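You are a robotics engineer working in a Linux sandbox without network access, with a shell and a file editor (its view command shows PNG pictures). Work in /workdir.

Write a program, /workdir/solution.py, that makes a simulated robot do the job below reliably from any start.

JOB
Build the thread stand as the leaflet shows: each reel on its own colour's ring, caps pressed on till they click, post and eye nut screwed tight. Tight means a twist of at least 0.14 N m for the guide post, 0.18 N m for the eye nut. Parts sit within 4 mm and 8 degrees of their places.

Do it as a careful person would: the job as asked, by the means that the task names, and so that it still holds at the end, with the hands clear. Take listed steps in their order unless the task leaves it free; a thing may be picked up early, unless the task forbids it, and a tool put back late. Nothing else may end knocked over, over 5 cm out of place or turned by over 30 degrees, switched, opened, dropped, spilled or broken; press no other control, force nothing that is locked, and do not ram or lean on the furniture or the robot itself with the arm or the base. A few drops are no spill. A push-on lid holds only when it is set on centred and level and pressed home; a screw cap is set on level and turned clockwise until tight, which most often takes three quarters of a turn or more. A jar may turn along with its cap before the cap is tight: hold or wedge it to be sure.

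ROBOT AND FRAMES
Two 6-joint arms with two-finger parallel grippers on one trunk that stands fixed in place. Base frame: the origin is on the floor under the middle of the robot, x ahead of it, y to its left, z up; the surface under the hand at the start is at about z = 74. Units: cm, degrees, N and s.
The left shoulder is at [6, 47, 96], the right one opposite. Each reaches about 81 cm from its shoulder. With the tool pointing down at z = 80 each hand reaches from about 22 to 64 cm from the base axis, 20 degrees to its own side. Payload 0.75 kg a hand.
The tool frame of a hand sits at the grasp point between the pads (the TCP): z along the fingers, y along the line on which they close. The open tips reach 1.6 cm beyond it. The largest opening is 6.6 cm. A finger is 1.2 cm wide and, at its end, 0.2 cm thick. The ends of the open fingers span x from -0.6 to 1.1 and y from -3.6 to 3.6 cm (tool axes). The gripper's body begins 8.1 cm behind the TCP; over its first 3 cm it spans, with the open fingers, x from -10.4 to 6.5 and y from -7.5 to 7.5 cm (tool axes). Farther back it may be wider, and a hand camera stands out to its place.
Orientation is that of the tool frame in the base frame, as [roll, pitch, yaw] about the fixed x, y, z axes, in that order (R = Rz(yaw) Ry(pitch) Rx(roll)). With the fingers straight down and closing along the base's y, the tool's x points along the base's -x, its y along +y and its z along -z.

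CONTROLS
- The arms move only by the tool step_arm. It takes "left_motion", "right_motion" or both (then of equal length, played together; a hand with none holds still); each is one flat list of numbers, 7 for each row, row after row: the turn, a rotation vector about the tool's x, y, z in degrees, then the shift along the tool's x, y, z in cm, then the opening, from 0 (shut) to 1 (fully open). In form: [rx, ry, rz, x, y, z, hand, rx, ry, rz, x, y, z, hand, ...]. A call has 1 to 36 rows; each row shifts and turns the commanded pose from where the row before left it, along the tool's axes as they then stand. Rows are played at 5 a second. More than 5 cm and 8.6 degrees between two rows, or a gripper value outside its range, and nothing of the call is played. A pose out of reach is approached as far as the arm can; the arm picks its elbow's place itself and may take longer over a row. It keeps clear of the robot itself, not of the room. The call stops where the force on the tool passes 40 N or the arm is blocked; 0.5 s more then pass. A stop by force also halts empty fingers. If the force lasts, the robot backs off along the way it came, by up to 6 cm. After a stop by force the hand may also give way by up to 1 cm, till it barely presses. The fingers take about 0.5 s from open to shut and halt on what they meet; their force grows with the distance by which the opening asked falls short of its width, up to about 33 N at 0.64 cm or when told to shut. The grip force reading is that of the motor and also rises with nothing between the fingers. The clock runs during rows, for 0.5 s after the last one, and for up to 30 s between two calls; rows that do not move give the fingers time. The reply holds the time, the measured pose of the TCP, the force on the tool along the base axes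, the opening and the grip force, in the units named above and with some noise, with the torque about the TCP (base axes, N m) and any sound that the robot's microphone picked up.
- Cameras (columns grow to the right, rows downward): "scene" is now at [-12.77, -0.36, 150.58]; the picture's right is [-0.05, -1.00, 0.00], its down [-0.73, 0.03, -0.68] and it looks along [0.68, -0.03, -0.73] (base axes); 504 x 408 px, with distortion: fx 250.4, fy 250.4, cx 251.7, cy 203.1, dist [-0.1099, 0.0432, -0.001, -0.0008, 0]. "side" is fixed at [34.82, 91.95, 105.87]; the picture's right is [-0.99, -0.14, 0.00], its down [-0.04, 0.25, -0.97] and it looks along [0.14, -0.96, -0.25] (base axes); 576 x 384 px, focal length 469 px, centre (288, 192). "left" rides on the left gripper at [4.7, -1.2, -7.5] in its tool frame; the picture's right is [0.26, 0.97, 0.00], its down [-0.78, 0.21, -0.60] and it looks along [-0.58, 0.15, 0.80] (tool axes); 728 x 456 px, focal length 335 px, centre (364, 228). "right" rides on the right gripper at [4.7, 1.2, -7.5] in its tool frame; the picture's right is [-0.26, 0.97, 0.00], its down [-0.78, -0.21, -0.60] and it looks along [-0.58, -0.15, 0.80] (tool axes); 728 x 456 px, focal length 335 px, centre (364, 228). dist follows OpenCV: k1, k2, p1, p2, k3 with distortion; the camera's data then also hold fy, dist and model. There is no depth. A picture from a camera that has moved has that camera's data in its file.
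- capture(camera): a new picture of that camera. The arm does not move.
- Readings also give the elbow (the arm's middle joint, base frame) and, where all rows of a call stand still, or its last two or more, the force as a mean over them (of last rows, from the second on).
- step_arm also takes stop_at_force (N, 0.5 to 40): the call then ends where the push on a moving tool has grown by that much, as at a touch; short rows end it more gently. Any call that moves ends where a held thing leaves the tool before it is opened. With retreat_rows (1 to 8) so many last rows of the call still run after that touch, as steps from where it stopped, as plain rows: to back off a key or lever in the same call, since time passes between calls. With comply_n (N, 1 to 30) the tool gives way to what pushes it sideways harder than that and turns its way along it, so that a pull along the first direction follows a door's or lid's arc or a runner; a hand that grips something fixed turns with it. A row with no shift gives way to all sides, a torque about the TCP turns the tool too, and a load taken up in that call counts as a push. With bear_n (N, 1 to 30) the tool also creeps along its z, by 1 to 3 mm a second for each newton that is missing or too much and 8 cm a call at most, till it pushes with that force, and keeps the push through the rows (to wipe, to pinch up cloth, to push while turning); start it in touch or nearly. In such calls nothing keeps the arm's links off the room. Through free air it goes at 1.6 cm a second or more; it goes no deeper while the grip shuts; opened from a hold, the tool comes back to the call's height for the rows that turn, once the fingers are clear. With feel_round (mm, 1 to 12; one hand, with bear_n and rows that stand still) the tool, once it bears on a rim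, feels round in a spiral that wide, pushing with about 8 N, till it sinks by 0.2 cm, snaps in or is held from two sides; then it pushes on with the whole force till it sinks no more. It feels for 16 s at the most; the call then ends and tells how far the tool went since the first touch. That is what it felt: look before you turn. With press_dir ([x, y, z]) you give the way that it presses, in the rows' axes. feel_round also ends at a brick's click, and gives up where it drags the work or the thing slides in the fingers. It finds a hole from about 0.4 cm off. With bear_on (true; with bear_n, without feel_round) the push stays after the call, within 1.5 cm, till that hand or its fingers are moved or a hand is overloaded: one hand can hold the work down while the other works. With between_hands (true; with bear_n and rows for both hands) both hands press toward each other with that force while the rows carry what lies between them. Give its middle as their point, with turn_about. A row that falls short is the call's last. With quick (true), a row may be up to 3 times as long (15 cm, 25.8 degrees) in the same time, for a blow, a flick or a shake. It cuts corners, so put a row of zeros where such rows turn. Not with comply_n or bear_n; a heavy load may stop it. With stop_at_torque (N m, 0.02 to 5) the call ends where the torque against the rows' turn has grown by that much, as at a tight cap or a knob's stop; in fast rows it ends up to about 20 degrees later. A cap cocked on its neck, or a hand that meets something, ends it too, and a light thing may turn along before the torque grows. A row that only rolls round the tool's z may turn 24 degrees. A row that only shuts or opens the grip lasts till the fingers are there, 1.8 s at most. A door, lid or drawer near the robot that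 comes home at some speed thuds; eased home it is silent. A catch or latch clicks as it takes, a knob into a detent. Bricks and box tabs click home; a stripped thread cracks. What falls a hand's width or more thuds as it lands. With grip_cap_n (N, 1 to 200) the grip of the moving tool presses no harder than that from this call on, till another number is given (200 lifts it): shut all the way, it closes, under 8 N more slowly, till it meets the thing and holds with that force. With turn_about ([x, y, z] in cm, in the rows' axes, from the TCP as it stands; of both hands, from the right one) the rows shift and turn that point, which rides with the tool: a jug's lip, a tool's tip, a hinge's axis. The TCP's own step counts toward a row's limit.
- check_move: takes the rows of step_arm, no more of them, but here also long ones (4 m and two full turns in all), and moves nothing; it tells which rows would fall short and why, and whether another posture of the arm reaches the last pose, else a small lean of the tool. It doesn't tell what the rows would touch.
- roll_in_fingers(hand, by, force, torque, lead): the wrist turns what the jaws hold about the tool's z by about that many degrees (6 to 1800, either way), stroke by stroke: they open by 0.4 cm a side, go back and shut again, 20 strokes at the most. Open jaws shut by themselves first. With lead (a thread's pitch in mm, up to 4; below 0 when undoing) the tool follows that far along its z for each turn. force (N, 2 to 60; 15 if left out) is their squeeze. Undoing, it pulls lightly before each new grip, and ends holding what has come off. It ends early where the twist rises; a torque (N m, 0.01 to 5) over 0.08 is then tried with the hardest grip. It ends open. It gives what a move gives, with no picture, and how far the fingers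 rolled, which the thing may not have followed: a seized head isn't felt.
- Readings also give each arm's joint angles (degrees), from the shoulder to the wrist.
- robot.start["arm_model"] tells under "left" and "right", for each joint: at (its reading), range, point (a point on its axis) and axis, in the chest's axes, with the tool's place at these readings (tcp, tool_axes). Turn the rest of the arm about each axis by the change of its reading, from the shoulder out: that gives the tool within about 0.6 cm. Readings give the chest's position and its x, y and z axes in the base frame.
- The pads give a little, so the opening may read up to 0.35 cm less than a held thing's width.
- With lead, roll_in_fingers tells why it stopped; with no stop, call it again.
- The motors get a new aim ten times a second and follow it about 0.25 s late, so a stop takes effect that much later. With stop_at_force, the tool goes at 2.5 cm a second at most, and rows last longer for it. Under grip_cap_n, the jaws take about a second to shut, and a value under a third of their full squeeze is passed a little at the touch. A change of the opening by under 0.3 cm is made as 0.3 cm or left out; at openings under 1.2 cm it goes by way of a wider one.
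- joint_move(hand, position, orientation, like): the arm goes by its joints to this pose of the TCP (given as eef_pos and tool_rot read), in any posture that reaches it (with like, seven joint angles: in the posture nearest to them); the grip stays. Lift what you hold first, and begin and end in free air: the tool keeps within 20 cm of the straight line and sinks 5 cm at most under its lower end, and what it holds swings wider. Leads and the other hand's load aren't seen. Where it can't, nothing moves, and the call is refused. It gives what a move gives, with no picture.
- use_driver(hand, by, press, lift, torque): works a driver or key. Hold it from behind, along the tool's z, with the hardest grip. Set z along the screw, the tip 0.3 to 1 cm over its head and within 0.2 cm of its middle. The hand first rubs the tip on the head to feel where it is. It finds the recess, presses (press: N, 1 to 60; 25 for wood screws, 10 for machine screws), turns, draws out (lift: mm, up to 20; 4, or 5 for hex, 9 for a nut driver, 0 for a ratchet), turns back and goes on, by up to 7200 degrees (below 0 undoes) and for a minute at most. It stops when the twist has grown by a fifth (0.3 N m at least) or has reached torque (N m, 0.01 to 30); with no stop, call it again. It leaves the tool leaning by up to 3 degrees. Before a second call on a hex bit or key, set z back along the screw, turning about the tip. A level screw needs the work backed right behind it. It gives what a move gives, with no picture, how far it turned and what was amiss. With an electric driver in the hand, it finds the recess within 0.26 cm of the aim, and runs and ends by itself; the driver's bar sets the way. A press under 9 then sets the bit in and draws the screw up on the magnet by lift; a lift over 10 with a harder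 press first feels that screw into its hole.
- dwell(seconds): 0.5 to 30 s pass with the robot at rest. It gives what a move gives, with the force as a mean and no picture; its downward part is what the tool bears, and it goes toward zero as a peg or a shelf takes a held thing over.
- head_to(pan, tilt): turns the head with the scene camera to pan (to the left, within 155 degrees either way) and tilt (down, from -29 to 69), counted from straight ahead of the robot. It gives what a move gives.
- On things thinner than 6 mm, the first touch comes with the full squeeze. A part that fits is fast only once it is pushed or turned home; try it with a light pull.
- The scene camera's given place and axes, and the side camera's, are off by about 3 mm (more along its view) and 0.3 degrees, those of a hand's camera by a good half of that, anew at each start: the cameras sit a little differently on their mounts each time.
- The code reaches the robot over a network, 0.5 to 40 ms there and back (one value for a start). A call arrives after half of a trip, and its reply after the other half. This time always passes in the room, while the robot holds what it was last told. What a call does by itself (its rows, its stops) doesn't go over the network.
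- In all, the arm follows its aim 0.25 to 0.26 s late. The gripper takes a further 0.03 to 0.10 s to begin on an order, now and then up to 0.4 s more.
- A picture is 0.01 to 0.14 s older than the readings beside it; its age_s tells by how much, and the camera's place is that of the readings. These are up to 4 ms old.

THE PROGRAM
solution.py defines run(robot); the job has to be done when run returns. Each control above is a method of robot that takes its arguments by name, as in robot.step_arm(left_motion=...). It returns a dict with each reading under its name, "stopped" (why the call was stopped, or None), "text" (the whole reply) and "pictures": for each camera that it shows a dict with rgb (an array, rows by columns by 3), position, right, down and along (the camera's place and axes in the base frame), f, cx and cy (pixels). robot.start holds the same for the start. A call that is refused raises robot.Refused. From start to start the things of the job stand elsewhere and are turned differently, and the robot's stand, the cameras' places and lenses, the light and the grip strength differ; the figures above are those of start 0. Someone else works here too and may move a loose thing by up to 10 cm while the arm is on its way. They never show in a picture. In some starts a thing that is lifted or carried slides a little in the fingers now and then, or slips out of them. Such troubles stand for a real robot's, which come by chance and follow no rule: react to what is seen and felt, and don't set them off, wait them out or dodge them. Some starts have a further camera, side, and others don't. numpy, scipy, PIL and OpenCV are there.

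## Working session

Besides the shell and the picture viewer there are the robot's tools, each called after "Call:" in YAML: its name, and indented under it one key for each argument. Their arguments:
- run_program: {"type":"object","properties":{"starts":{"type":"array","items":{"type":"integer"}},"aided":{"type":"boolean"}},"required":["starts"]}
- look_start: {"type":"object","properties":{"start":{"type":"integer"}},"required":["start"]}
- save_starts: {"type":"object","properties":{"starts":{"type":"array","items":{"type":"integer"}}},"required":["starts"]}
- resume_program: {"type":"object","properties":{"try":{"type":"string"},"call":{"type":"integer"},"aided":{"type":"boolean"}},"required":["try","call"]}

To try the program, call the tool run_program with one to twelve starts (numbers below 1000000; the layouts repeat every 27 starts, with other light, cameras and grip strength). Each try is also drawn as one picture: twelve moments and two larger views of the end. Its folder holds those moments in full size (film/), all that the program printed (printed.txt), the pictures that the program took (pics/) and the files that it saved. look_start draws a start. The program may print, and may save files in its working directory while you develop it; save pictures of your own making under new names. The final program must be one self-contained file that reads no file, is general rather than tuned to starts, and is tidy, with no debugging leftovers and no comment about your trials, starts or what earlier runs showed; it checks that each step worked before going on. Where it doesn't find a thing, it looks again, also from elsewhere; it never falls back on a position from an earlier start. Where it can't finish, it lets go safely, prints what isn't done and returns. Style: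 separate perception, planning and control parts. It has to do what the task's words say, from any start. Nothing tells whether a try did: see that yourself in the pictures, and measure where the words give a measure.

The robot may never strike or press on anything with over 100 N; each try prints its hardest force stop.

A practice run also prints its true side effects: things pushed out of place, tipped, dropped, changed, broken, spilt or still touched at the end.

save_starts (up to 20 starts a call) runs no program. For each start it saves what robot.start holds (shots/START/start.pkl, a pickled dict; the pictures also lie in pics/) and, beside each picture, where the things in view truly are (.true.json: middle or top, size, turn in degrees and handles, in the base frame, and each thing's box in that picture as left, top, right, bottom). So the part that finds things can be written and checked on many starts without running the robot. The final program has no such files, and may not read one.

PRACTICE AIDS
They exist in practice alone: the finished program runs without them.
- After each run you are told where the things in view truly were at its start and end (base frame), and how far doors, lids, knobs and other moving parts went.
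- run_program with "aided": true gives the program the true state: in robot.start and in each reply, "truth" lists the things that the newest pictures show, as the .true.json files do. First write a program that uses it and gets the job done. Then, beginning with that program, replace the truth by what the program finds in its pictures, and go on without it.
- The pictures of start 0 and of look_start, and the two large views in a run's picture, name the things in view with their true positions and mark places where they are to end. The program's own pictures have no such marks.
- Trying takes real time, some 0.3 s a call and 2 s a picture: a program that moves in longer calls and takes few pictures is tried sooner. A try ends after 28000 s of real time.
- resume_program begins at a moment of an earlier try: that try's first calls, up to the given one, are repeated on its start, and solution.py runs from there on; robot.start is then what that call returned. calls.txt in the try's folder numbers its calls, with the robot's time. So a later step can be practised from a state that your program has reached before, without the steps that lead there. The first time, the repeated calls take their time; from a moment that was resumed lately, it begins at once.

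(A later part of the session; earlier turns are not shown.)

```bash
cd /workdir; ls; wc -l src/*.py dev/*.py; cat src/a_head.py src/b_kin.py src/c_shapes.py
```

```text
dev
pics
runs
shots
solution.py
src
start0
view
    17 src/a_head.py
   148 src/b_kin.py
   283 src/c_shapes.py
   100 src/e_view.py
   149 src/f_find.py
    92 src/g_loose.py
   111 src/h_plan.py
   142 src/m_hand.py
    87 src/p_job.py
   140 dev/b_kin_old.py
    20 dev/cal1.py
    33 dev/cal2.py
    54 dev/cal3.py
    37 dev/cal4.py
     9 dev/crops.py
    24 dev/data.py
    17 dev/draw.py
    52 dev/exp.py
    21 dev/fing.py
    35 dev/kin.py
     5 dev/lib.py
   125 dev/m_hand_old.py
    20 dev/mosaic.py
    14 dev/prof.py
    58 dev/prof2.py
    33 dev/rig.py
    75 dev/ringfit.py
    30 dev/t1.py
    14 dev/t2.py
     9 dev/t3.py
    35 dev/t4.py
     7 dev/t5.py
    16 dev/top.py
  2012 total
"""Builds the thread stand with a two-armed robot.

Units are cm, radians (degrees where named so) and newtons.  The file has five
parts: kinematics, shapes, perception, planning and control; the job is at the end.
"""
import functools
import itertools
import math

import cv2
import numpy as np
from scipy.optimize import least_squares
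from scipy.spatial import ConvexHull
from scipy.spatial.transform import Rotation

UP = np.array([0.0, 0.0, 1.0])
SIDES = ("left", "right")


# =============================================================================
# Kinematics
# =============================================================================

def unit(v):
    return v / np.linalg.norm(v, axis=-1, keepdims=True)


def exp_rot(w):
    return Rotation.from_rotvec(w).as_matrix()


def log_rot(R):
    return Rotation.from_matrix(R).as_rotvec()


def rot_y(a):
    c, s = np.cos(a), np.sin(a)
    o = np.zeros_like(c)
    return np.stack([c, o, s, o, o + 1, o, -s, o, c], -1).reshape(*o.shape, 3, 3)


def rot_z(a):
    c, s = np.cos(a), np.sin(a)
    o = np.zeros_like(c)
    return np.stack([c, -s, o, s, c, o, o, o, o + 1], -1).reshape(*o.shape, 3, 3)


def inverse(R):
    return np.swapaxes(R, -1, -2)


def level(heading):
    """The level direction with this heading."""
    return rot_z(heading)[..., 0]


def angle_between(a, b):
    return math.acos(np.clip(unit(a) @ unit(b), -1, 1))


def frame_about(axis):
    """Axes whose z is the given one and whose y lies level."""
    y = unit(np.cross(UP, axis)) if abs(axis[2]) < 0.9999 else unit(np.cross(axis, [1.0, 0, 0]))
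    return np.array([np.cross(y, axis), y, axis]).T


def tool_rot(heading, lean):
    """Fingers down, then leaning so that they point toward the heading."""
    return rot_z(heading) @ rot_y(np.pi - lean)


def grid(*ranges):
    """Every combination of the values, as one flat array for each range."""
    return [g.ravel() for g in np.meshgrid(*ranges, indexing="ij")]


def picture_axes(picture):
    u, _, vt = np.linalg.svd(np.array([picture["right"], picture["down"], picture["along"]]).T)
    return u @ vt


def tool_reading(reply, side):
    R = Rotation.from_euler("xyz", reply[side + "_tool_rot"], degrees=True).as_matrix()
    return np.array(reply[side + "_eef_pos"]), R


class Chain:
    """One arm.  Joint vectors, single or stacked, hold what the motors read; `error`
    holds how the real arm differs: 6 joint zeros, the shoulder's shift (3) and tilt (2),
    and the hand camera's shift (3) and turn (3) on its mount."""

    ELBOW_BEND = math.atan2(6, 30)
    LOW = np.radians([-100, -90, 26, -150, 14, -165])
    HIGH = np.radians([100, 68, 160, 150, 120, 165])

    def __init__(self, start, side):
        model = start["arm_model"][side]
        point = np.array(model["point"])
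        self.shoulder = point[1] + start["chest position"]
        self.upper = np.linalg.norm(point[3] - point[1])
        self.fore = np.linalg.norm(point[5] - point[3])
        self.hand = np.linalg.norm(model["tcp"] - point[5])
        self.error = np.zeros(17)
        p, R = tool_reading(start, side)
        eye = start["pictures"][side]
        self.eye_at = R.T @ (eye["position"] - p)
        self.eye_rot = R.T @ picture_axes(eye)

    def ideal_links(self, q):
        """Elbow, wrist, TCP and tool axes of the ideal arm."""
        A = rot_z(q[..., 0])
        elbow = self.shoulder + self.upper * (A @ rot_y(q[..., 1] + self.ELBOW_BEND))[..., 2]
        A = A @ rot_y(q[..., 1] + q[..., 2])
        wrist = elbow + self.fore * A[..., 2]
        R = A @ rot_z(q[..., 3]) @ rot_y(q[..., 4]) @ rot_z(q[..., 5])
        return elbow, wrist, wrist + self.hand * R[..., 2], R

    def ideal_pose(self, q):
        return self.ideal_links(q)[2:]

    def ideal_joints(self, p, R):
        """Inverse kinematics of the ideal arm; beyond its reach the arm is stretched out."""
        x, y, z = np.moveaxis(p - self.hand * R[..., 2] - self.shoulder, -1, 0)
        cosine = (x * x + y * y + z * z - self.upper ** 2 - self.fore ** 2) / (2 * self.upper * self.fore)
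        bend = np.arccos(np.clip(cosine, -1, 1))
        q1 = np.arctan2(y, x)
        q2 = (np.arctan2(np.hypot(x, y), z) - self.ELBOW_BEND
              - np.arctan2(self.fore * np.sin(bend), self.upper + self.fore * np.cos(bend)))
        q3 = bend + self.ELBOW_BEND
        M = inverse(rot_z(q1) @ rot_y(q2 + q3)) @ R
        return np.stack([q1, q2, q3, np.arctan2(M[..., 1, 2], M[..., 0, 2]),
                         np.arccos(np.clip(M[..., 2, 2], -1, 1)), np.arctan2(M[..., 2, 1], -M[..., 2, 0])], -1)

    def pose(self, q, error=None):
        """Where the tool truly is at these readings."""
        e = self.error if error is None else error
        p, R = self.ideal_pose(q + e[:6])
        tilt = exp_rot([e[9], e[10], 0])
        return self.shoulder + e[6:9] + (p - self.shoulder) @ tilt.T, tilt @ R

    def eye(self, q, error=None):
        """Where the hand camera truly is at these readings."""
        e = self.error if error is None else error
        p, R = self.pose(q, e)
        return p + R @ (self.eye_at + e[11:14]), R @ exp_rot(e[14:17]) @ self.eye_rot

    def solve(self, p, R):
        """The readings that truly put the tool there; see `allows`."""
        e = self.error
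        tilt = exp_rot([-e[9], -e[10], 0])
        return self.ideal_joints(self.shoulder + (p - self.shoulder - e[6:9]) @ tilt.T, tilt @ R) - e[:6]

    def slack(self, q):
        """How far the joints are from their limits; below 0 the pose is not to be had."""
        return np.minimum(q - self.LOW, self.HIGH - q).min(-1)

    def jacobian(self, q, point):
        """Shift of a point that rides with the tool, and the tool's turn, per joint."""
        q = q + self.error[:6]
        elbow, wrist, _, R = self.ideal_links(q)
        A = rot_z(q[0])
        B = A @ rot_y(q[1] + q[2]) @ rot_z(q[3])
        axes = np.array([UP, A[:, 1], A[:, 1], B[:, 2], B[:, 1], R[:, 2]])
        pivots = np.array([self.shoulder, self.shoulder, elbow, wrist, wrist, wrist]) + self.error[6:9]
        return np.vstack([np.cross(axes, point - pivots).T, axes.T])


# =============================================================================
# Shapes
# =============================================================================

class Block:
    """A convex solid given by its corners."""

    def __init__(self, corners, planes=None):
        self.corners = np.asarray(corners, float)
        if planes is None:
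            planes = np.unique(ConvexHull(self.corners).equations.round(5), axis=0)
        self.planes = planes

    @classmethod
    def box(cls, x, y, z):
        return cls(list(itertools.product(x, y, z)))

    def placed(self, at, rot):
        normals = self.planes[:, :3] @ rot.T
        return Block(at + self.corners @ rot.T, np.c_[normals, self.planes[:, 3] - normals @ at])

    @functools.lru_cache(64)
    def dots(self, spacing):
        """Its corners, and points about that far apart between them."""
        between = np.vstack([np.linspace(a, b, int(np.linalg.norm(b - a) / spacing) + 2)
                             for a, b in itertools.combinations(self.corners, 2)])
        between = between[self.gap(between) > -0.01]
        first = np.unique(np.floor(between / spacing), axis=0, return_index=True)[1]
        return np.vstack([self.corners, between[first]])

    def gap(self, points):
        return (points @ self.planes[:, :3].T + self.planes[:, 3]).max(-1)

    def hides(self, points, eye):
        """Does it stand between each point and the eye?"""
        near = points @ self.planes[:, :3].T + self.planes[:, 3] - 0.05
        far = self.planes[:, :3] @ eye + self.planes[:, 3] - 0.05
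        cross = near / np.where(np.abs(near - far) < 1e-9, 1e-9, near - far)
        enter = np.where((near > 0) & (far <= 0), cross, 0).max(1)
        leave = np.where((near <= 0) & (far > 0), cross, 1).min(1)
        return (enter < leave) & ~((near > 0) & (far > 0)).any(1)


class Shape:
    """A turned solid.  Its outline (radius, height) runs from the underside round
    the outside to the top; `creases` names the corners that show as lines.  `eye` is
    the outer radius of a ring that stands on its top."""

    CELL = 0.02

    def __init__(self, name, outline, creases, eye=0):
        self.name = name
        outline = np.array(outline, float)
        self.length = outline[:, 1].max() + 2 * eye
        arc = np.linspace(0.5, np.pi, 6)
        self.eye = np.c_[eye * np.sin(arc), self.length / 2 - eye * (1 + np.cos(arc))] if eye else None
        self.radius = outline[:, 0].max()
        self.outline = outline - [0, self.length / 2]
        self.creases = creases
        step = np.roll(outline, -1, 0) - outline
        self.normals = unit(np.c_[step[:, 1], -step[:, 0]])
        size = np.ceil(np.array([self.radius + 0.5, self.length + 1]) / self.CELL).astype(int)
        solid = np.zeros(size[::-1], np.uint8)
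        cv2.fillPoly(solid, [np.round((outline + [0, 0.5]) / self.CELL).astype(np.int32)], 1)
        self.field = self.CELL * (cv2.distanceTransform(1 - solid, cv2.DIST_L2, 5)
                                  - cv2.distanceTransform(solid, cv2.DIST_L2, 5))

    @functools.cache
    def dots(self, spacing):
        hull = self.outline if self.eye is None else np.vstack([self.outline[:-1], self.eye])
        rims = np.vstack([np.linspace(a, b, int(np.linalg.norm(b - a) / spacing) + 2)[1:]
                          for a, b in zip(hull, hull[1:])])
        return np.vstack([circle(r, z, int(2 * np.pi * r / spacing) + 1)[0] for r, z in rims])

    def gap(self, r, z):
        z = z + self.length / 2 + 0.5
        rows, columns = self.field.shape
        i = np.clip(z / self.CELL + 0.5, 0, rows - 1).astype(int)
        j = np.minimum(r / self.CELL + 0.5, columns - 1).astype(int)
        return self.field[i, j] + np.hypot(z - i * self.CELL, r - j * self.CELL)


SPINDLE = Shape("spindle", [(0, 0), (0.4, 0), (0.49, 0.12), (0.49, 1.45), (0.71, 1.45), (0.71, 6.66), (0.43, 7.45),
                            (0.285, 7.45), (0.285, 8.14), (0.16, 8.3), (0, 8.3)], (4, 6, 7))
REEL = Shape("reel", [(0.845, 0), (0.99, 0), (0.99, 0.43), (1.12, 0.43), (1.37, 0.66), (1.37, 5.14), (1.12, 5.37),
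                      (0.99, 5.37), (0.99, 5.8), (0.845, 5.8)], (0, 1, 2, 7, 8, 9))
CAP = Shape("cap", [(0, 0), (1.2, 0), (1.245, 0.06), (1.245, 1.0), (1.215, 1.1), (0, 1.1)], (1, 4))
DISC = Shape("disc", [(0.34, 0), (1.7, 0), (1.82, 0.14), (1.82, 0.66), (1.63, 0.89), (0.48, 0.9), (0.34, 0.73)],
             (1, 3, 4, 5, 6))
NUT = Shape("nut", [(0, 0), (1.17, 0), (1.25, 0.08), (1.25, 1.18), (0.9, 1.39), (0, 1.42)], (1, 3), eye=0.84)
POST = Shape("post", [(0, 0), (0.895, 0), (0.895, 1.4), (0.49, 1.85), (0.49, 10.7), (1.26, 10.7), (1.26, 13.42),
                      (1.1, 13.53), (0.275, 13.53), (0.275, 15.1), (0.19, 15.2), (0, 15.2)], (1, 2, 5, 6, 8))
STUD = Shape("stud", [(0, 0), (0.39, 0), (0.39, 0.9), (0.28, 1.1), (0, 1.1)], (1, 3))


def circle(radius, height, count):
    """Points of a circle round the z axis and its tangents there."""
    a = (np.arange(count) + 0.5) * 2 * np.pi / count
    c, s = np.cos(a), np.sin(a)
    return np.c_[radius * c, radius * s, np.full(count, height)], np.c_[-s, c, 0 * a]


class Part:
    """A shape at a place; `at` is its middle and the z of `rot` its axis."""

    def __init__(self, shape, at, axis=UP, kind=None):
        self.shape, self.kind = shape, kind
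        self.at = np.array(at, float)
        self.rot = frame_about(unit(np.array(axis, float)))

    @property
    def axis(self):
        return self.rot[:, 2]

    def along(self, height):
        """The point of its axis that far from its lower end."""
        return self.at + (height - self.shape.length / 2) * self.axis

    def resting(self, floor):
        """The height of its middle when it rests on a floor."""
        return floor + self.at[2] - self.dots(0.6)[:, 2].min()

    def placed(self, at, rot):
        return Part(self.shape, at + rot @ self.at, rot @ self.axis, self.kind)

    def dots(self, spacing):
        """Points about that far apart all over it."""
        return self.at + self.shape.dots(spacing) @ self.rot.T

    def gap(self, points):
        d = points - self.at
        z = d @ self.axis
        return self.shape.gap(np.sqrt(np.maximum(np.einsum("...i,...i", d, d) - z * z, 0)), z)

    def hides(self, points, eye):
        rays = unit(eye - points)
        reach = math.hypot(self.shape.radius, self.shape.length / 2)
        nearest = np.einsum("ij,ij->i", self.at - points, rays)
        travel = np.maximum(nearest - reach, 0.1)
        hidden = np.zeros(len(points), bool)
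        for least in np.geomspace(0.1, reach / 4, 16):
            gap = self.gap(points + travel[:, None] * rays)
            hidden |= gap < -0.015
            travel += np.maximum(gap, least)
        return hidden

    def lines(self, eye, spacing):
        """Points of the lines that it shows to an eye, and the lines' directions."""
        shape = self.shape
        e = self.rot.T @ (eye - self.at)
        off, toward = max(math.hypot(e[0], e[1]), 1e-6), math.atan2(e[1], e[0])
        points, tangents = [], []
        for i, (r, z) in enumerate(shape.outline):
            if r == 0:
                continue
            p, t = circle(r, z, int(np.clip(2 * np.pi * r / spacing, 10, 56)))
            outward = p[:, :2] @ e[:2] / r - r
            (ar, az), (br, bz) = shape.normals[i - 1], shape.normals[i]
            before, after = ar * outward + az * (e[2] - z) > 0, br * outward + bz * (e[2] - z) > 0
            shown = (before & after) if i in shape.creases else np.zeros(len(p), bool)
            if ar * bz - az * br > 0:
                shown |= before != after
            points.append(p[shown])
            tangents.append(t[shown])
            r2, z2 = shape.outline[(i + 1) % len(shape.outline)]
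            cosine = (r - bz * (e[2] - z) / br) / off if br > 0.3 else 2
            count = int(math.hypot(r2 - r, z2 - z) / spacing + 0.5)
            if abs(cosine) < 1 and count:
                share = (np.arange(count)[:, None] + 0.5) / count
                for a in (toward - math.acos(cosine), toward + math.acos(cosine)):
                    c, s = math.cos(a), math.sin(a)
                    step = np.array([(r2 - r) * c, (r2 - r) * s, z2 - z])
                    points.append([r * c, r * s, z] + share * step)
                    tangents.append(np.tile(unit(step), (count, 1)))
        points, tangents = self.at + np.vstack(points) @ self.rot.T, np.vstack(tangents) @ self.rot.T
        shown = ~self.hides(points, eye)
        return points[shown], tangents[shown]


class Base:
    """The stand's base; `at` is the middle of its top."""

    COLOURS = ("green", "blue", "silver", "teal")
    HOLES = 4.21 * np.array([[1, 1, 0], [1, -1, 0], [-1, -1, 0], [-1, 1, 0]])
    RING = (1.565, 2.32)
    HEIGHT = 3.2
    BODY = Block.box((-7.5, 7.5), (-7.5, 7.5), (-HEIGHT, 0))

    def __init__(self, at, rot):
        self.at, self.rot = np.array(at, float), rot

    def hole(self, colour):
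        return self.at + self.rot @ self.HOLES[self.COLOURS.index(colour)]

    def solids(self):
        return [self.BODY.placed(self.at, self.rot), Part(STUD, self.at + STUD.length / 2 * UP)]

    def lines(self, eye, spacing):
        rings = [circle(r, 0, 36) for r in self.RING]
        points = np.vstack([hole + p for hole in self.HOLES for p, _ in rings])
        tangents = np.vstack([t for _ in self.HOLES for _, t in rings])
        return self.at + points @ self.rot.T, tangents @ self.rot.T


class Mat:
    """The felted board that the kit comes on, with the spindles' rack and the post's
    peg; `at` is the middle of its top."""

    HALF = np.array([15.0, 35.0])
    THICK = 1.1
    BODY = Block.box((-HALF[0], HALF[0]), (-HALF[1], HALF[1]), (-THICK, 0))
    RACK = Block.box((5.5, 8.5), (11.5, 31.5), (0, 1.55))
    SPINDLES = np.array([[7, y, 0.1] for y in (14, 19, 24, 29)])
    PEG = np.array([7, -14, 0])

    def __init__(self, at, rot):
        self.at, self.rot = np.array(at, float), rot

    def solids(self):
        peg = Part(STUD, self.at + self.rot @ self.PEG + STUD.length / 2 * UP)
        return [self.BODY.placed(self.at, self.rot), self.RACK.placed(self.at, self.rot), peg]

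    def inside(self, points):
        """How far inside its border the points lie, seen from above."""
        return (self.HALF - np.abs((points - self.at) @ self.rot)[..., :2]).min(-1)

    def lines(self, eye, spacing):
        corners = np.array([[1, 1, 0], [1, -1, 0], [-1, -1, 0], [-1, 1, 0]]) * np.r_[self.HALF - 0.25, 0]
        sides = np.roll(corners, -1, 0) - corners
        points = (corners[:, None] + np.linspace(0.03, 0.97, 50)[:, None] * sides[:, None]).reshape(-1, 3)
        return self.at + points @ self.rot.T, np.repeat(unit(sides), 50, 0) @ self.rot.T


class Gripper:
    """The hand's solids in its tool frame."""

    WIDEST = 6.6
    TIP = np.array([0.47, 0.0, 1.45])      # midway between the fingers' end edges
    BLADE = Block([(x, y, 1.5) for x in (-0.03, 0.97) for y in (0, 0.25)]
                  + [(x, y, -4.3) for x in (-1.0, 2.35) for y in (0.45, 2.5)])
    ROOT = Block([(x, y, -4.3) for x in (-1.0, 2.35) for y in (0.45, 2.5)] + [(3.25, y, -5.5) for y in (0.7, 3.5)]
                 + [(x, y, -8.1) for x in (-1.7, 3.25) for y in (0.7, 4.2)])
    BODY = [Block.box((-3, 2.5), (-7.5, 7.5), (-12, -8.1)), Block.box((-10.4, -2), (-4, 4), (-14, -8.1)),
            Block.box((2.5, 6.5), (-3, 3), (-11, -7.2)), Block.box((-3.5, 3.5), (-3.5, 3.5), (-24, -11))]

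    @classmethod
    def fingers(cls, opening, blocks=(BLADE, ROOT)):
        return [block.placed(np.array([0, sign * opening / 2, 0]), np.diag([1.0, sign, 1]))
                for block in blocks for sign in (1, -1)]

    @classmethod
    @functools.cache
    def dots(cls, opening):
        """Points that stand for the blades, and sparser ones for the rest."""
        return (np.vstack([b.dots(0.7) for b in cls.fingers(opening, [cls.BLADE])]),
                np.vstack([b.dots(2.0) for b in cls.fingers(opening, [cls.ROOT]) + cls.BODY]))


def link(a, b, half):
    """A square bar from a to b."""
    return Block.box((-half, half), (-half, half), (-half, np.linalg.norm(b - a) + half)).placed(a, frame_about(unit(b - a)))


class Bench:
    """What is known of the table top."""

    TABLE = 74.0
    FELT = TABLE + Mat.THICK
    BASE_TOP = FELT + Base.HEIGHT
    TRUNK = Block.box((-30, 18.5), (-80, 80), (60, 83.5))

    def __init__(self, mat, base, leaflet):
        self.mat, self.base, self.leaflet = mat, base, leaflet
        self.parts = []

    def solids(self, *without):
        fixed = [self.TRUNK, *self.leaflet, *self.mat.solids(), *([] if self.base in without else self.base.solids())]
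        return fixed + [part for part in self.parts if part not in without]

    def floor(self, points):
        return np.where(self.mat.inside(points) > 0, self.FELT, self.TABLE)
```

```bash
cd /workdir; cat src/e_view.py src/f_find.py
```

```text
# =============================================================================
# Perception
# =============================================================================

class View:
    """A picture without distortion, the place of its camera, and the robot's own
    solids that stand in it."""

    def __init__(self, picture, at, rot, own=()):
        self.rgb, self.at, self.rot, self.own = picture["rgb"], at, rot, list(own)
        self.focal = picture["f"]
        self.centre = np.array([picture["cx"], picture["cy"]]) - 0.5
        if np.any(picture.get("dist", 0)):
            lens = np.array([[self.focal, 0, self.centre[0]], [0, picture["fy"], self.centre[1]], [0, 0, 1]])
            self.focal, self.centre = 2 * self.focal, 2 * self.centre
            ideal = np.array([[self.focal, 0, self.centre[0]], [0, self.focal, self.centre[1]], [0, 0, 1]])
            size = (2 * self.rgb.shape[1], 2 * self.rgb.shape[0])
            maps = cv2.initUndistortRectifyMap(lens, np.array(picture["dist"], float), None, ideal, size, cv2.CV_32FC1)
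            self.rgb = cv2.remap(self.rgb, *maps, cv2.INTER_CUBIC)

    def project(self, points):
        c = (points - self.at) @ self.rot
        return self.centre + self.focal * c[..., :2] / np.maximum(c[..., 2:], 0.1)

    def ray(self, pixel):
        d = (np.asarray(pixel, float) - self.centre) / self.focal
        return unit(np.concatenate([d, np.ones_like(d[..., :1])], -1)) @ self.rot.T

    def on_level(self, pixel, z):
        ray = self.ray(pixel)
        return self.at + ray * (z - self.at[2]) / ray[..., 2:]

    def sample(self, pixels):
        flat = pixels.reshape(len(pixels), -1, 2).astype(np.float32)
        colours = cv2.remap(self.rgb, flat, None, cv2.INTER_LINEAR, borderMode=cv2.BORDER_REPLICATE)
        return colours.reshape(*pixels.shape[:-1], 3).astype(np.float32)

    def shows(self, points, solids=(), border=3):
        """Which points lie in the picture with nothing in front of them."""
        pixels = self.project(points)
        shown = np.all((pixels > border) & (pixels < np.array(self.rgb.shape[1::-1]) - 1 - border), 1)
        for solid in [*self.own, *solids]:
            if shown.any():
                shown[shown] = ~solid.hides(points[shown], self.at)
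        return shown

    def edges(self, thing, solids, reach):
        """Look across each line of the thing for edges, `reach` pixels to either side.
        Gives how each line moves with the thing, and the edges' offsets and strengths."""
        points, tangents = thing.lines(self.at, 4 * np.linalg.norm(thing.at - self.at) / self.focal)
        shown = self.shows(points, solids)
        points, tangents = points[shown], tangents[shown]
        steps = np.arange(-reach - 1.5, reach + 1.6, 0.5)
        if not len(points):
            return np.zeros((0, 6)), np.zeros((0, len(steps) - 6)), np.zeros((0, len(steps) - 6))
        pixels = self.project(points)
        along = unit(self.project(points + 0.01 * tangents) - pixels + 1e-9)
        normal = along[:, ::-1] * [1, -1]
        grid = (pixels[:, None, None] + steps[:, None, None] * normal[:, None, None]
                + np.arange(-1.5, 1.6)[:, None] * along[:, None, None])
        profile = self.sample(grid).mean(2)
        change = (profile[:, 4:] + profile[:, 3:-1] - profile[:, 1:-3] - profile[:, :-4]) / 3
        slope = np.linalg.norm(change, axis=2) / (6 + 0.03 * profile[:, 2:-2].mean(2))
        left, middle, right = slope[:, :-2], slope[:, 1:-1], slope[:, 2:]
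        peak = (middle > left) & (middle >= right)
        offsets = steps[3:-3] + 0.25 * peak * (left - right) / np.minimum(left - 2 * middle + right, -1e-6)
        strengths = peak * middle ** 3 / (middle ** 3 + 1)
        c = (points - self.at) @ self.rot
        push = np.c_[normal, -np.einsum("ij,ij->i", normal, c[:, :2]) / c[:, 2]] * self.focal / c[:, 2:] @ self.rot.T
        return np.c_[push, np.cross(points - thing.at, push)], offsets, strengths


class Fit:
    """Moves a thing till its lines lie on the pictures' edges.  `spread` says how far
    it may shift and turn from where it was, along the axes `frame`."""

    NOISE = 1.0     # pixels; neighbouring points of a line err together

    def __init__(self, thing, views, solids, spread, reaches=(6, 3, 2), frame=np.eye(3)):
        axes = np.kron(np.eye(2), frame)
        prior = axes @ np.diag(1 / np.square(spread)) @ axes.T
        at, rot = thing.at.copy(), thing.rot.copy()
        for reach in reaches:
            moves, offsets, strengths = map(np.vstack, zip(*[v.edges(thing, solids, reach) for v in views]))
            gone = np.r_[thing.at - at, log_rot(thing.rot @ rot.T)]
            step = np.zeros(6)
            for width in np.geomspace(reach / 2, max(0.6, reach / 5), 6):
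                weights = strengths * np.exp(-0.5 * np.square((offsets - (moves @ step)[:, None]) / width))
                total = weights.sum(1) + 1e-9
                trust = total / (total + 0.25) / max(self.NOISE, width) ** 2
                self.information = moves.T @ (moves * trust[:, None])
                pull = moves.T @ (trust * (weights * offsets).sum(1) / total)
                step = np.linalg.solve(self.information + prior, pull - prior @ gone)
            thing.at, thing.rot = thing.at + step[:3], exp_rot(step[3:]) @ thing.rot
        near = strengths * np.exp(-0.5 * np.square((offsets - (moves @ step)[:, None]) / 0.8))
        self.thing, self.count = thing, len(moves)
        self.support = near.max(1).sum() / (self.count + 5)
        self.doubt = np.sqrt(np.diag(np.linalg.inv(self.information + prior)))


class Plan:
    """A picture laid out flat on a level, as seen from above; rows run along x."""

    def __init__(self, view, centre, half, z, cell):
        self.view, self.cell = view, cell
        x, y = (c + np.arange(-int(h / cell), int(h / cell) + 1) * cell for c, h in zip(centre, half))
        self.points = np.stack(np.broadcast_arrays(x[:, None], y, z), -1)
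        self.tone = np.log(view.sample(view.project(self.points)) + 8)

    def kernel(self, half):
        """Offsets (x, y) of the cells of a filter that reaches that far."""
        steps = np.arange(-int(half / self.cell), int(half / self.cell) + 1) * self.cell
        return np.stack(np.meshgrid(steps, steps, indexing="ij"), -1)

    @staticmethod
    def contrast(image, inner, outer):
        kernel = (inner / inner.sum() - outer / outer.sum()).astype(np.float32)
        return cv2.filter2D(image, -1, kernel, borderType=cv2.BORDER_REPLICATE)

    def shifted(self, image, offset):
        move = np.array([[1, 0, -offset[1] / self.cell], [0, 1, -offset[0] / self.cell]])
        return cv2.warpAffine(image, move, image.shape[1::-1])

    def cover(self, dots):
        """The cells that a solid with these points covers."""
        eye, corner = self.view.at, self.points[0, 0]
        dots = dots[dots[:, 2] < eye[2] - 0.5]
        mask = np.zeros(self.points.shape[:2], np.uint8)
        if len(dots):
            cells = (eye + (dots - eye) * (eye[2] - corner[2]) / (eye[2] - dots[:, 2:]) - corner)[:, 1::-1] / self.cell
            cv2.fillConvexPoly(mask, cv2.convexHull(np.round(4 * cells).astype(np.int32)), 1, shift=2)
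        return mask > 0

    def peak(self, image):
        cell = np.unravel_index(image.argmax(), image.shape)
        return image[cell], self.points[cell]


WORK_MIDDLE, WORK_HALF = (53, 0), (33, 62)
RING_TONES = np.array([[-0.22, 0.72, 0.03], [-0.45, 0.11, 1.15], [0.46, 0.75, 1.01], [-0.3, 0.6, 0.85]])


def find_base(view, centre, half, rises=(0,), yaws=np.radians(np.arange(0, 360, 4))):
    """The base by its four rings, whose colours stand out from the wood round them."""
    best = (0, None)
    for rise in rises:
        plan = Plan(view, centre, half, Bench.BASE_TOP + rise, 0.3)
        r = np.linalg.norm(plan.kernel(3), axis=-1)
        step = plan.contrast(plan.tone, (r > 1.65) & (r < 2.25), (r > 2.5) & (r < 3))
        rings = []
        for tone in RING_TONES:
            share = step @ tone / (tone @ tone)
            stray = np.linalg.norm(step - share[..., None] * tone, axis=-1) / np.linalg.norm(tone)
            rings.append(np.clip(share - stray, 0, 1).astype(np.float32))
        for yaw in yaws:
            found = [plan.shifted(ring, rot_z(yaw) @ hole) for ring, hole in zip(rings, Base.HOLES)]
            score, at = plan.peak(sum(np.sqrt(f) for f in found))
            if score > best[0]:
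                best = (score, Base(at, rot_z(yaw)))
    return best[1] if best[0] > 1.7 else None


def find_mat(view):
    """The mat by its border, where grey felt meets the table's wood."""
    plan = Plan(view, WORK_MIDDLE, WORK_HALF, Bench.FELT, 0.5)
    grey = plan.tone[..., 2] - plan.tone[..., 0]
    grey = np.clip((grey - np.percentile(grey, 25)) / 0.3, 0, 1)
    offsets = plan.kernel(42)
    best = (0, None)
    for yaw in np.radians(np.arange(-30, 31, 1.5)):
        inside = (Mat.HALF - np.abs(offsets @ rot_z(yaw)[:2, :2])).min(-1)
        score, at = plan.peak(plan.contrast(grey, (inside > 0) & (inside < 2), (inside < 0) & (inside > -2)))
        if score > best[0]:
            best = (score, Mat(at, rot_z(yaw)))
    return best[1] if best[0] > 0.25 else None


def find_leaflet(view, mat):
    """The leaflet, a big white sheet that leans back from its lower edge, as solids."""
    plan = Plan(view, WORK_MIDDLE, WORK_HALF, Bench.TABLE, 0.5)
    felt = np.median(plan.tone[mat.inside(plan.points) > 2], 0)
    tone = plan.tone - felt
    white = (tone[..., 0] - tone[..., 2] < 0.2) & (tone[..., 2] > 0.1) & (mat.inside(plan.points) < -1.5)
    white = cv2.morphologyEx((white & (plan.points[..., 0] > mat.at[0])).astype(np.uint8), cv2.MORPH_CLOSE, np.ones((3, 3)))
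    white = cv2.morphologyEx(white, cv2.MORPH_OPEN, np.ones((3, 3)))
    count, labels, stats, _ = cv2.connectedComponentsWithStats(white)
    if count < 2 or stats[1:, cv2.CC_STAT_AREA].max() * plan.cell ** 2 < 200:
        return []
    sheet = labels == 1 + stats[1:, cv2.CC_STAT_AREA].argmax()
    columns = np.flatnonzero(sheet.any(0))
    edge = plan.points[sheet.argmax(0)[columns], columns]
    turns = rot_z(np.radians(np.arange(-40, 41)))
    depths = edge @ turns[..., 0].T
    turn = turns[(np.abs(depths - np.percentile(depths, 30, 0)) < 0.6).sum(0).argmax()]
    edge = edge @ turn
    front = np.percentile(edge[:, 0], 30)
    ends = edge[edge[:, 0] < front + 8, 1]
    corners = [(front + back, y, Bench.TABLE + up) for back, up in ((-0.5, 0), (5, 31), (20, 31), (20, 0))
               for y in (ends.min() - 1, ends.max() + 1)]
    return [Block(np.array(corners) @ turn.T)]


class Calibration:
    """Learns how both arms differ from their readings, from what their cameras see of
    the base.  The base may have stood in several places."""

    ARM_SPREAD = np.r_[np.radians([2.5] * 6), [0.5] * 3, np.radians([0.25] * 2), [0.12] * 3, np.radians([0.2] * 3)]
    ARM_NOISE = np.diag(np.square([0.035] * 3 + [0.001] * 3))

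    def __init__(self, chains):
        self.chains = chains
        self.sightings = {side: [] for side in chains}
        self.guess = np.zeros(34)
        self.spread = np.tile(self.ARM_SPREAD, 2)
        self.values = self.guess.copy()

    def add_place(self, base, spread):
        place = [*base.at[:2], math.atan2(base.rot[1, 0], base.rot[0, 0])]
        self.guess, self.values = np.r_[self.guess, place], np.r_[self.values, place]
        self.spread = np.r_[self.spread, spread, spread, 0.03 * spread]

    def add(self, side, q, view, fit):
        axes = np.kron(np.eye(2), view.rot)
        doubt = np.linalg.inv(axes.T @ fit.information @ axes) + self.ARM_NOISE
        self.sightings[side].append((q, len(self.values) - 3, (fit.thing.at - view.at) @ view.rot,
                                     view.rot.T @ fit.thing.rot, np.linalg.cholesky(np.linalg.inv(doubt)).T))
        self.values = least_squares(self.misses, self.values, x_scale=self.spread, loss="soft_l1", f_scale=3,
                                    max_nfev=12).x
        for chain, error in zip(self.chains.values(), self.values[:34].reshape(2, 17)):
            chain.error = error

    def misses(self, values):
        misses = [(values - self.guess) / self.spread]
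        for (side, chain), error in zip(self.chains.items(), values[:34].reshape(2, 17)):
            if self.sightings[side]:
                q, place, at, rot, weight = map(np.array, zip(*self.sightings[side]))
                eye_at, eye_rot = chain.eye(q, error)
                base_at = np.c_[values[place], values[place + 1], np.full(len(q), Bench.BASE_TOP)]
                miss = np.c_[np.einsum("ni,nij->nj", base_at - eye_at, eye_rot) - at,
                             log_rot(inverse(eye_rot) @ rot_z(values[place + 2]) @ inverse(rot))]
                misses.append(np.einsum("nij,nj->ni", weight, miss).ravel())
        return np.concatenate(misses)

    @property
    def base(self):
        x, y, yaw = self.values[-3:]
        return Base([x, y, Bench.BASE_TOP], rot_z(yaw))
```

```bash
cd /workdir; cat src/g_loose.py src/h_plan.py
```

```text
# Each loose kind: its shape, its tone against the felt (brightness, red over green and
# blue over green, all as logarithms), and how much that varies.
KINDS = {
    "green": (REEL, (-1.7, -0.95, -1.15), (0.6, 0.35, 0.4)),
    "blue": (REEL, (-1.7, -0.55, 1.05), (0.6, 0.35, 0.35)),
    "silver": (REEL, (-1.0, -0.1, 0.12), (0.33, 0.09, 0.09)),
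    "teal": (REEL, (-1.65, -1.7, 0.18), (0.6, 0.65, 0.25)),
    "cap": (CAP, (0.45, -0.03, 0.07), (0.2, 0.07, 0.09)),
    "disc": (DISC, (-0.55, 0.9, 0.0), (0.5, 0.3, 0.25)),
    "nut": (NUT, (-0.8, 0.27, -0.75), (0.6, 0.14, 0.27)),
}
WOOD_TONE = np.array([-0.22, 0.18, -0.22])
TONE_AXES = np.array([[1 / 3, 1, 0], [1 / 3, -1, -1], [1 / 3, 0, 1]])


def likely_axes(shape):
    """Ways in which a loose part may lie: flat, on its side, or leaning on the mat's edge."""
    tilts = {REEL: (90,), NUT: (72, 92, 115), CAP: (32, 90), DISC: (25,)}[shape]
    headings = np.arange(0, 180, 15) if shape is REEL else np.arange(0, 360, 30)
    tilt, heading = grid(np.radians(tilts), np.radians(headings))
    return [UP, *(rot_z(heading) @ rot_y(tilt))[..., 2]]


class Search(Plan):
    """Looks for loose parts in a region of a picture."""

    def __init__(self, view, bench, solids, centre, half, cell):
        super().__init__(view, centre, half, Bench.FELT + 1, cell)
        self.bench, self.solids = bench, solids
        pixels = view.project(self.points)
        self.seen = np.all((pixels > 2) & (pixels < np.array(view.rgb.shape[1::-1]) - 3), -1)
        for solid in view.own + solids:
            if isinstance(solid, Part) or solid.corners[:, 2].max() > Bench.FELT + 0.5:
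                self.seen &= ~self.cover(solid.dots(1.0) if isinstance(solid, Part) or solid in view.own else solid.corners)
        below = view.on_level(pixels, Bench.FELT)
        tone = self.tone @ TONE_AXES
        ground = tone - WOOD_TONE * (bench.mat.inside(below) < 0)[..., None]
        felt = np.median(ground[self.seen], 0) if self.seen.any() else np.zeros(3)
        light = np.clip(128 + 100 * (ground[..., 0] - felt[0]) * self.seen, 0, 255).astype(np.uint8)
        light = (cv2.medianBlur(light, 2 * int(4 / cell) + 1) - 128.0) / 100
        self.tone = tone - felt - light[..., None] * [1, 0, 0]
        self.ground = np.abs((ground - felt - light[..., None] * [1, 0, 0]) / [0.3, 0.1, 0.12]).max(-1) < 1

    def paint(self, kind):
        _, tone, spread = KINDS[kind]
        off = (self.tone - tone) / spread
        if kind == "cap":
            off[..., 0] = np.minimum(off[..., 0], 0)
        return (np.exp(-0.5 * np.square(np.square(off).sum(-1) / 2.2)) * self.seen).astype(np.float32)

    def spots(self, kind, most=6):
        """Places with the kind's colour and bare ground round them, the likeliest first."""
        radius = KINDS[kind][0].radius
        r = np.linalg.norm(self.kernel(4.5), axis=-1)
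        paint = self.paint(kind)
        score = self.contrast(paint, r < 0.85 * radius, (r > 3.3) & (r < 4.5))
        bare = cv2.blur((self.ground | ~self.seen).astype(np.float32), r.shape)
        score *= np.clip(bare / 0.6, 0, 1) ** 2
        spots = []
        while len(spots) < most and score.max() > 0.12:
            value, at = self.peak(score)
            apart = np.linalg.norm(self.points - at, axis=-1)
            blob = paint * (apart < (3.5 if KINDS[kind][0] is REEL else radius + 0.7))
            spots.append((value, np.tensordot(blob, self.points, 2) / blob.sum()))
            score[apart < 2.2 * radius] = 0
        return spots

    def match(self, part):
        """How well a part's outline agrees with the patch of its colour."""
        paint = self.paint(part.kind)
        inside = self.cover(part.dots(0.4)) & self.seen
        near = cv2.dilate(inside.astype(np.uint8), np.ones((int(2.5 / self.cell),) * 2)) > 0
        return paint[inside].sum() / (inside.sum() + 1), paint[inside].sum() / (paint[near].sum() + 1)

    def identify(self, kind, spot):
        """The part that best explains a spot, and how well, from 0 to 1."""
        shape = KINDS[kind][0]
        pixel, tried = self.view.project(spot), []
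        for axis in likely_axes(shape):
            part = Part(shape, spot, axis, kind)
            part.at = self.view.on_level(pixel, part.resting(self.bench.floor(spot)))
            part.at += (0.7 if shape is NUT else 0) * part.axis
            tried.append(Fit(part, [self.view], self.solids, [0.5, 0.5, 0.3, 0.15, 0.15, 0.15], (9, 5)))
        best = (0, None)
        for rough in sorted(tried, key=lambda fit: -fit.support)[:5]:
            fit = Fit(rough.thing, [self.view], self.solids, [0.5, 0.5, 0.4, 0.2, 0.2, 0.2], (5, 3, 2))
            filled, explained = self.match(fit.thing)
            score = fit.support * min(1, filled / 0.3) * explained * min(1, fit.count / 40)
            best = max(best, (score, fit.thing), key=lambda entry: entry[0])
        return best


# =============================================================================
# Planning
# =============================================================================

class Room:
    """The height of what stands on the table, for telling where a hand is free."""

    CELL = 0.2
    CORNER = np.array([0.0, -80.0])
    SIZE = (500, 800)

    def __init__(self, solids):
        self.height = np.full(self.SIZE, Bench.TABLE, np.float32)
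        self.widened = {}
        for solid in solids:
            if isinstance(solid, Part):
                dots = solid.dots(0.12)
                np.maximum.at(self.height, self.cells(dots), dots[:, 2])
                continue
            rows, columns = self.cells(solid.corners)
            span = np.s_[rows.min():rows.max() + 1, columns.min():columns.max() + 1]
            xy = self.CORNER + (np.moveaxis(np.mgrid[span], 0, -1) + 0.5) * self.CELL
            roofs = solid.planes[solid.planes[:, 2] > 0.01]
            top = (-(xy @ roofs[:, :2].T + roofs[:, 3]) / roofs[:, 2]).min(-1)
            under = solid.gap(np.dstack([xy, top])) < 0.01
            self.height[span] = np.maximum(self.height[span], top * under)

    def cells(self, points):
        cell = ((points[..., :2] - self.CORNER) / self.CELL).astype(np.int32)
        return np.clip(cell[..., 0], 0, self.SIZE[0] - 1), np.clip(cell[..., 1], 0, self.SIZE[1] - 1)

    def above(self, points, margin):
        """How high the points are above all that is within `margin` sideways."""
        size = 2 * round(margin / self.CELL) + 1
        if size not in self.widened:
            self.widened[size] = cv2.dilate(self.height, cv2.getStructuringElement(cv2.MORPH_ELLIPSE, (size, size)))
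        return points[..., 2] - self.widened[size][self.cells(points)]

    def clearance(self, p, R, opening, margin, held=None):
        """How far the tool could sink from each of these poses."""
        blades, rest = Gripper.dots(round(opening, 1))
        if held is not None:
            blades = np.vstack([blades, held.dots(0.6)])
        low = [self.above(p[:, None] + dots @ inverse(R), reach).min(1) - spare
               for dots, reach, spare in ((blades, margin, 0), (rest, margin + 0.8, 0.4))]
        return np.minimum(*low)


def rising(chain, q, height, step=1.0):
    """Joint vectors that take the tool straight up from q."""
    p, R = chain.pose(q)
    rises = np.linspace(0, height, int(abs(height) / step) + 2)
    return np.clip(chain.solve(p + rises[:, None] * UP, R), np.minimum(chain.LOW, q), np.maximum(chain.HIGH, q))


def between(chain, q0, q1):
    """Joint vectors from q0 to q1, closer together at both ends."""
    p, R = chain.ideal_pose(np.linspace(q0, q1, 9))
    steps = np.maximum(np.linalg.norm(np.diff(p, axis=0), axis=1) / 3.6,
                       np.linalg.norm(log_rot(inverse(R[:-1]) @ R[1:]), axis=1) / np.radians(7))
    t = np.linspace(0, 1, int(max(8 * steps.max(), np.abs(q1 - q0).max() / np.radians(8))) + 4)
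    return q0 + (t - 0.08 * np.sin(2 * np.pi * t))[:, None] * (q1 - q0)


def route(chain, room, q0, q1, opening, held=None, margin=1.5):
    """The lowest way up from q0, across, and down to q1, as three legs; None if there is none."""
    def free(path):
        fine = np.vstack([path, (path[1:] + path[:-1]) / 2])
        return room.clearance(*chain.pose(fine), opening, margin, held).min() > margin

    rises = (0, 1.5, 3, 5, 7, 10, 13, 17, 22)
    ups = [[leg for leg in (rising(chain, q, h, 2.0) for h in rises) if free(leg[-1:])] for q in (q0, q1)]
    for up, down in sorted(itertools.product(*ups), key=lambda legs: sum(chain.pose(leg[-1])[0][2] for leg in legs)):
        across = between(chain, up[-1], down[-1])
        if free(across):
            return up, across, down[::-1]
    return None


SIGHT = np.array([-0.34, 0.0, 0.94])    # the way from a hand's camera through the gap between its fingers


def viewpoints(chain, room, point, distances, margin, leans=(-30, -15, 0, 15, 30, 42)):
    """Joint vectors from which the hand's camera has the point in plain sight."""
    heading, lean, distance = grid(np.radians(np.arange(0, 360, 15)), np.radians(leans), distances)
    R = tool_rot(heading, lean)
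    sight = unit(SIGHT - [0, chain.eye_at[1] / 9, 0])
    eye = point - distance[:, None] * (R @ sight)
    p = eye - R @ chain.eye_at
    q = chain.solve(p, R)
    good = chain.slack(q) > 0.05
    good[good] = room.clearance(p[good], R[good], Gripper.WIDEST, margin) > margin
    return q[good]


def effort(q0, q1):
    return np.abs((q1 - q0) * [2.5, 2, 1.5, 1, 1, 0.8]).max(-1) + 0.2 * np.abs(q1 - q0).sum(-1)


def unlike(choices, first, count):
    """So many of the joint vectors as differ most, in an order that is quick to go through."""
    chosen = [first]
    for _ in range(count):
        apart = np.linalg.norm((choices[:, None] - np.array(chosen)) * [2, 2, 2, 1, 1.5, 0.8], axis=-1).min(1)
        chosen.append(choices[apart.argmax()])
    tour = [chosen.pop(0)]
    while chosen:
        tour.append(chosen.pop(int(effort(tour[-1], np.array(chosen)).argmin())))
    return tour[1:]
```

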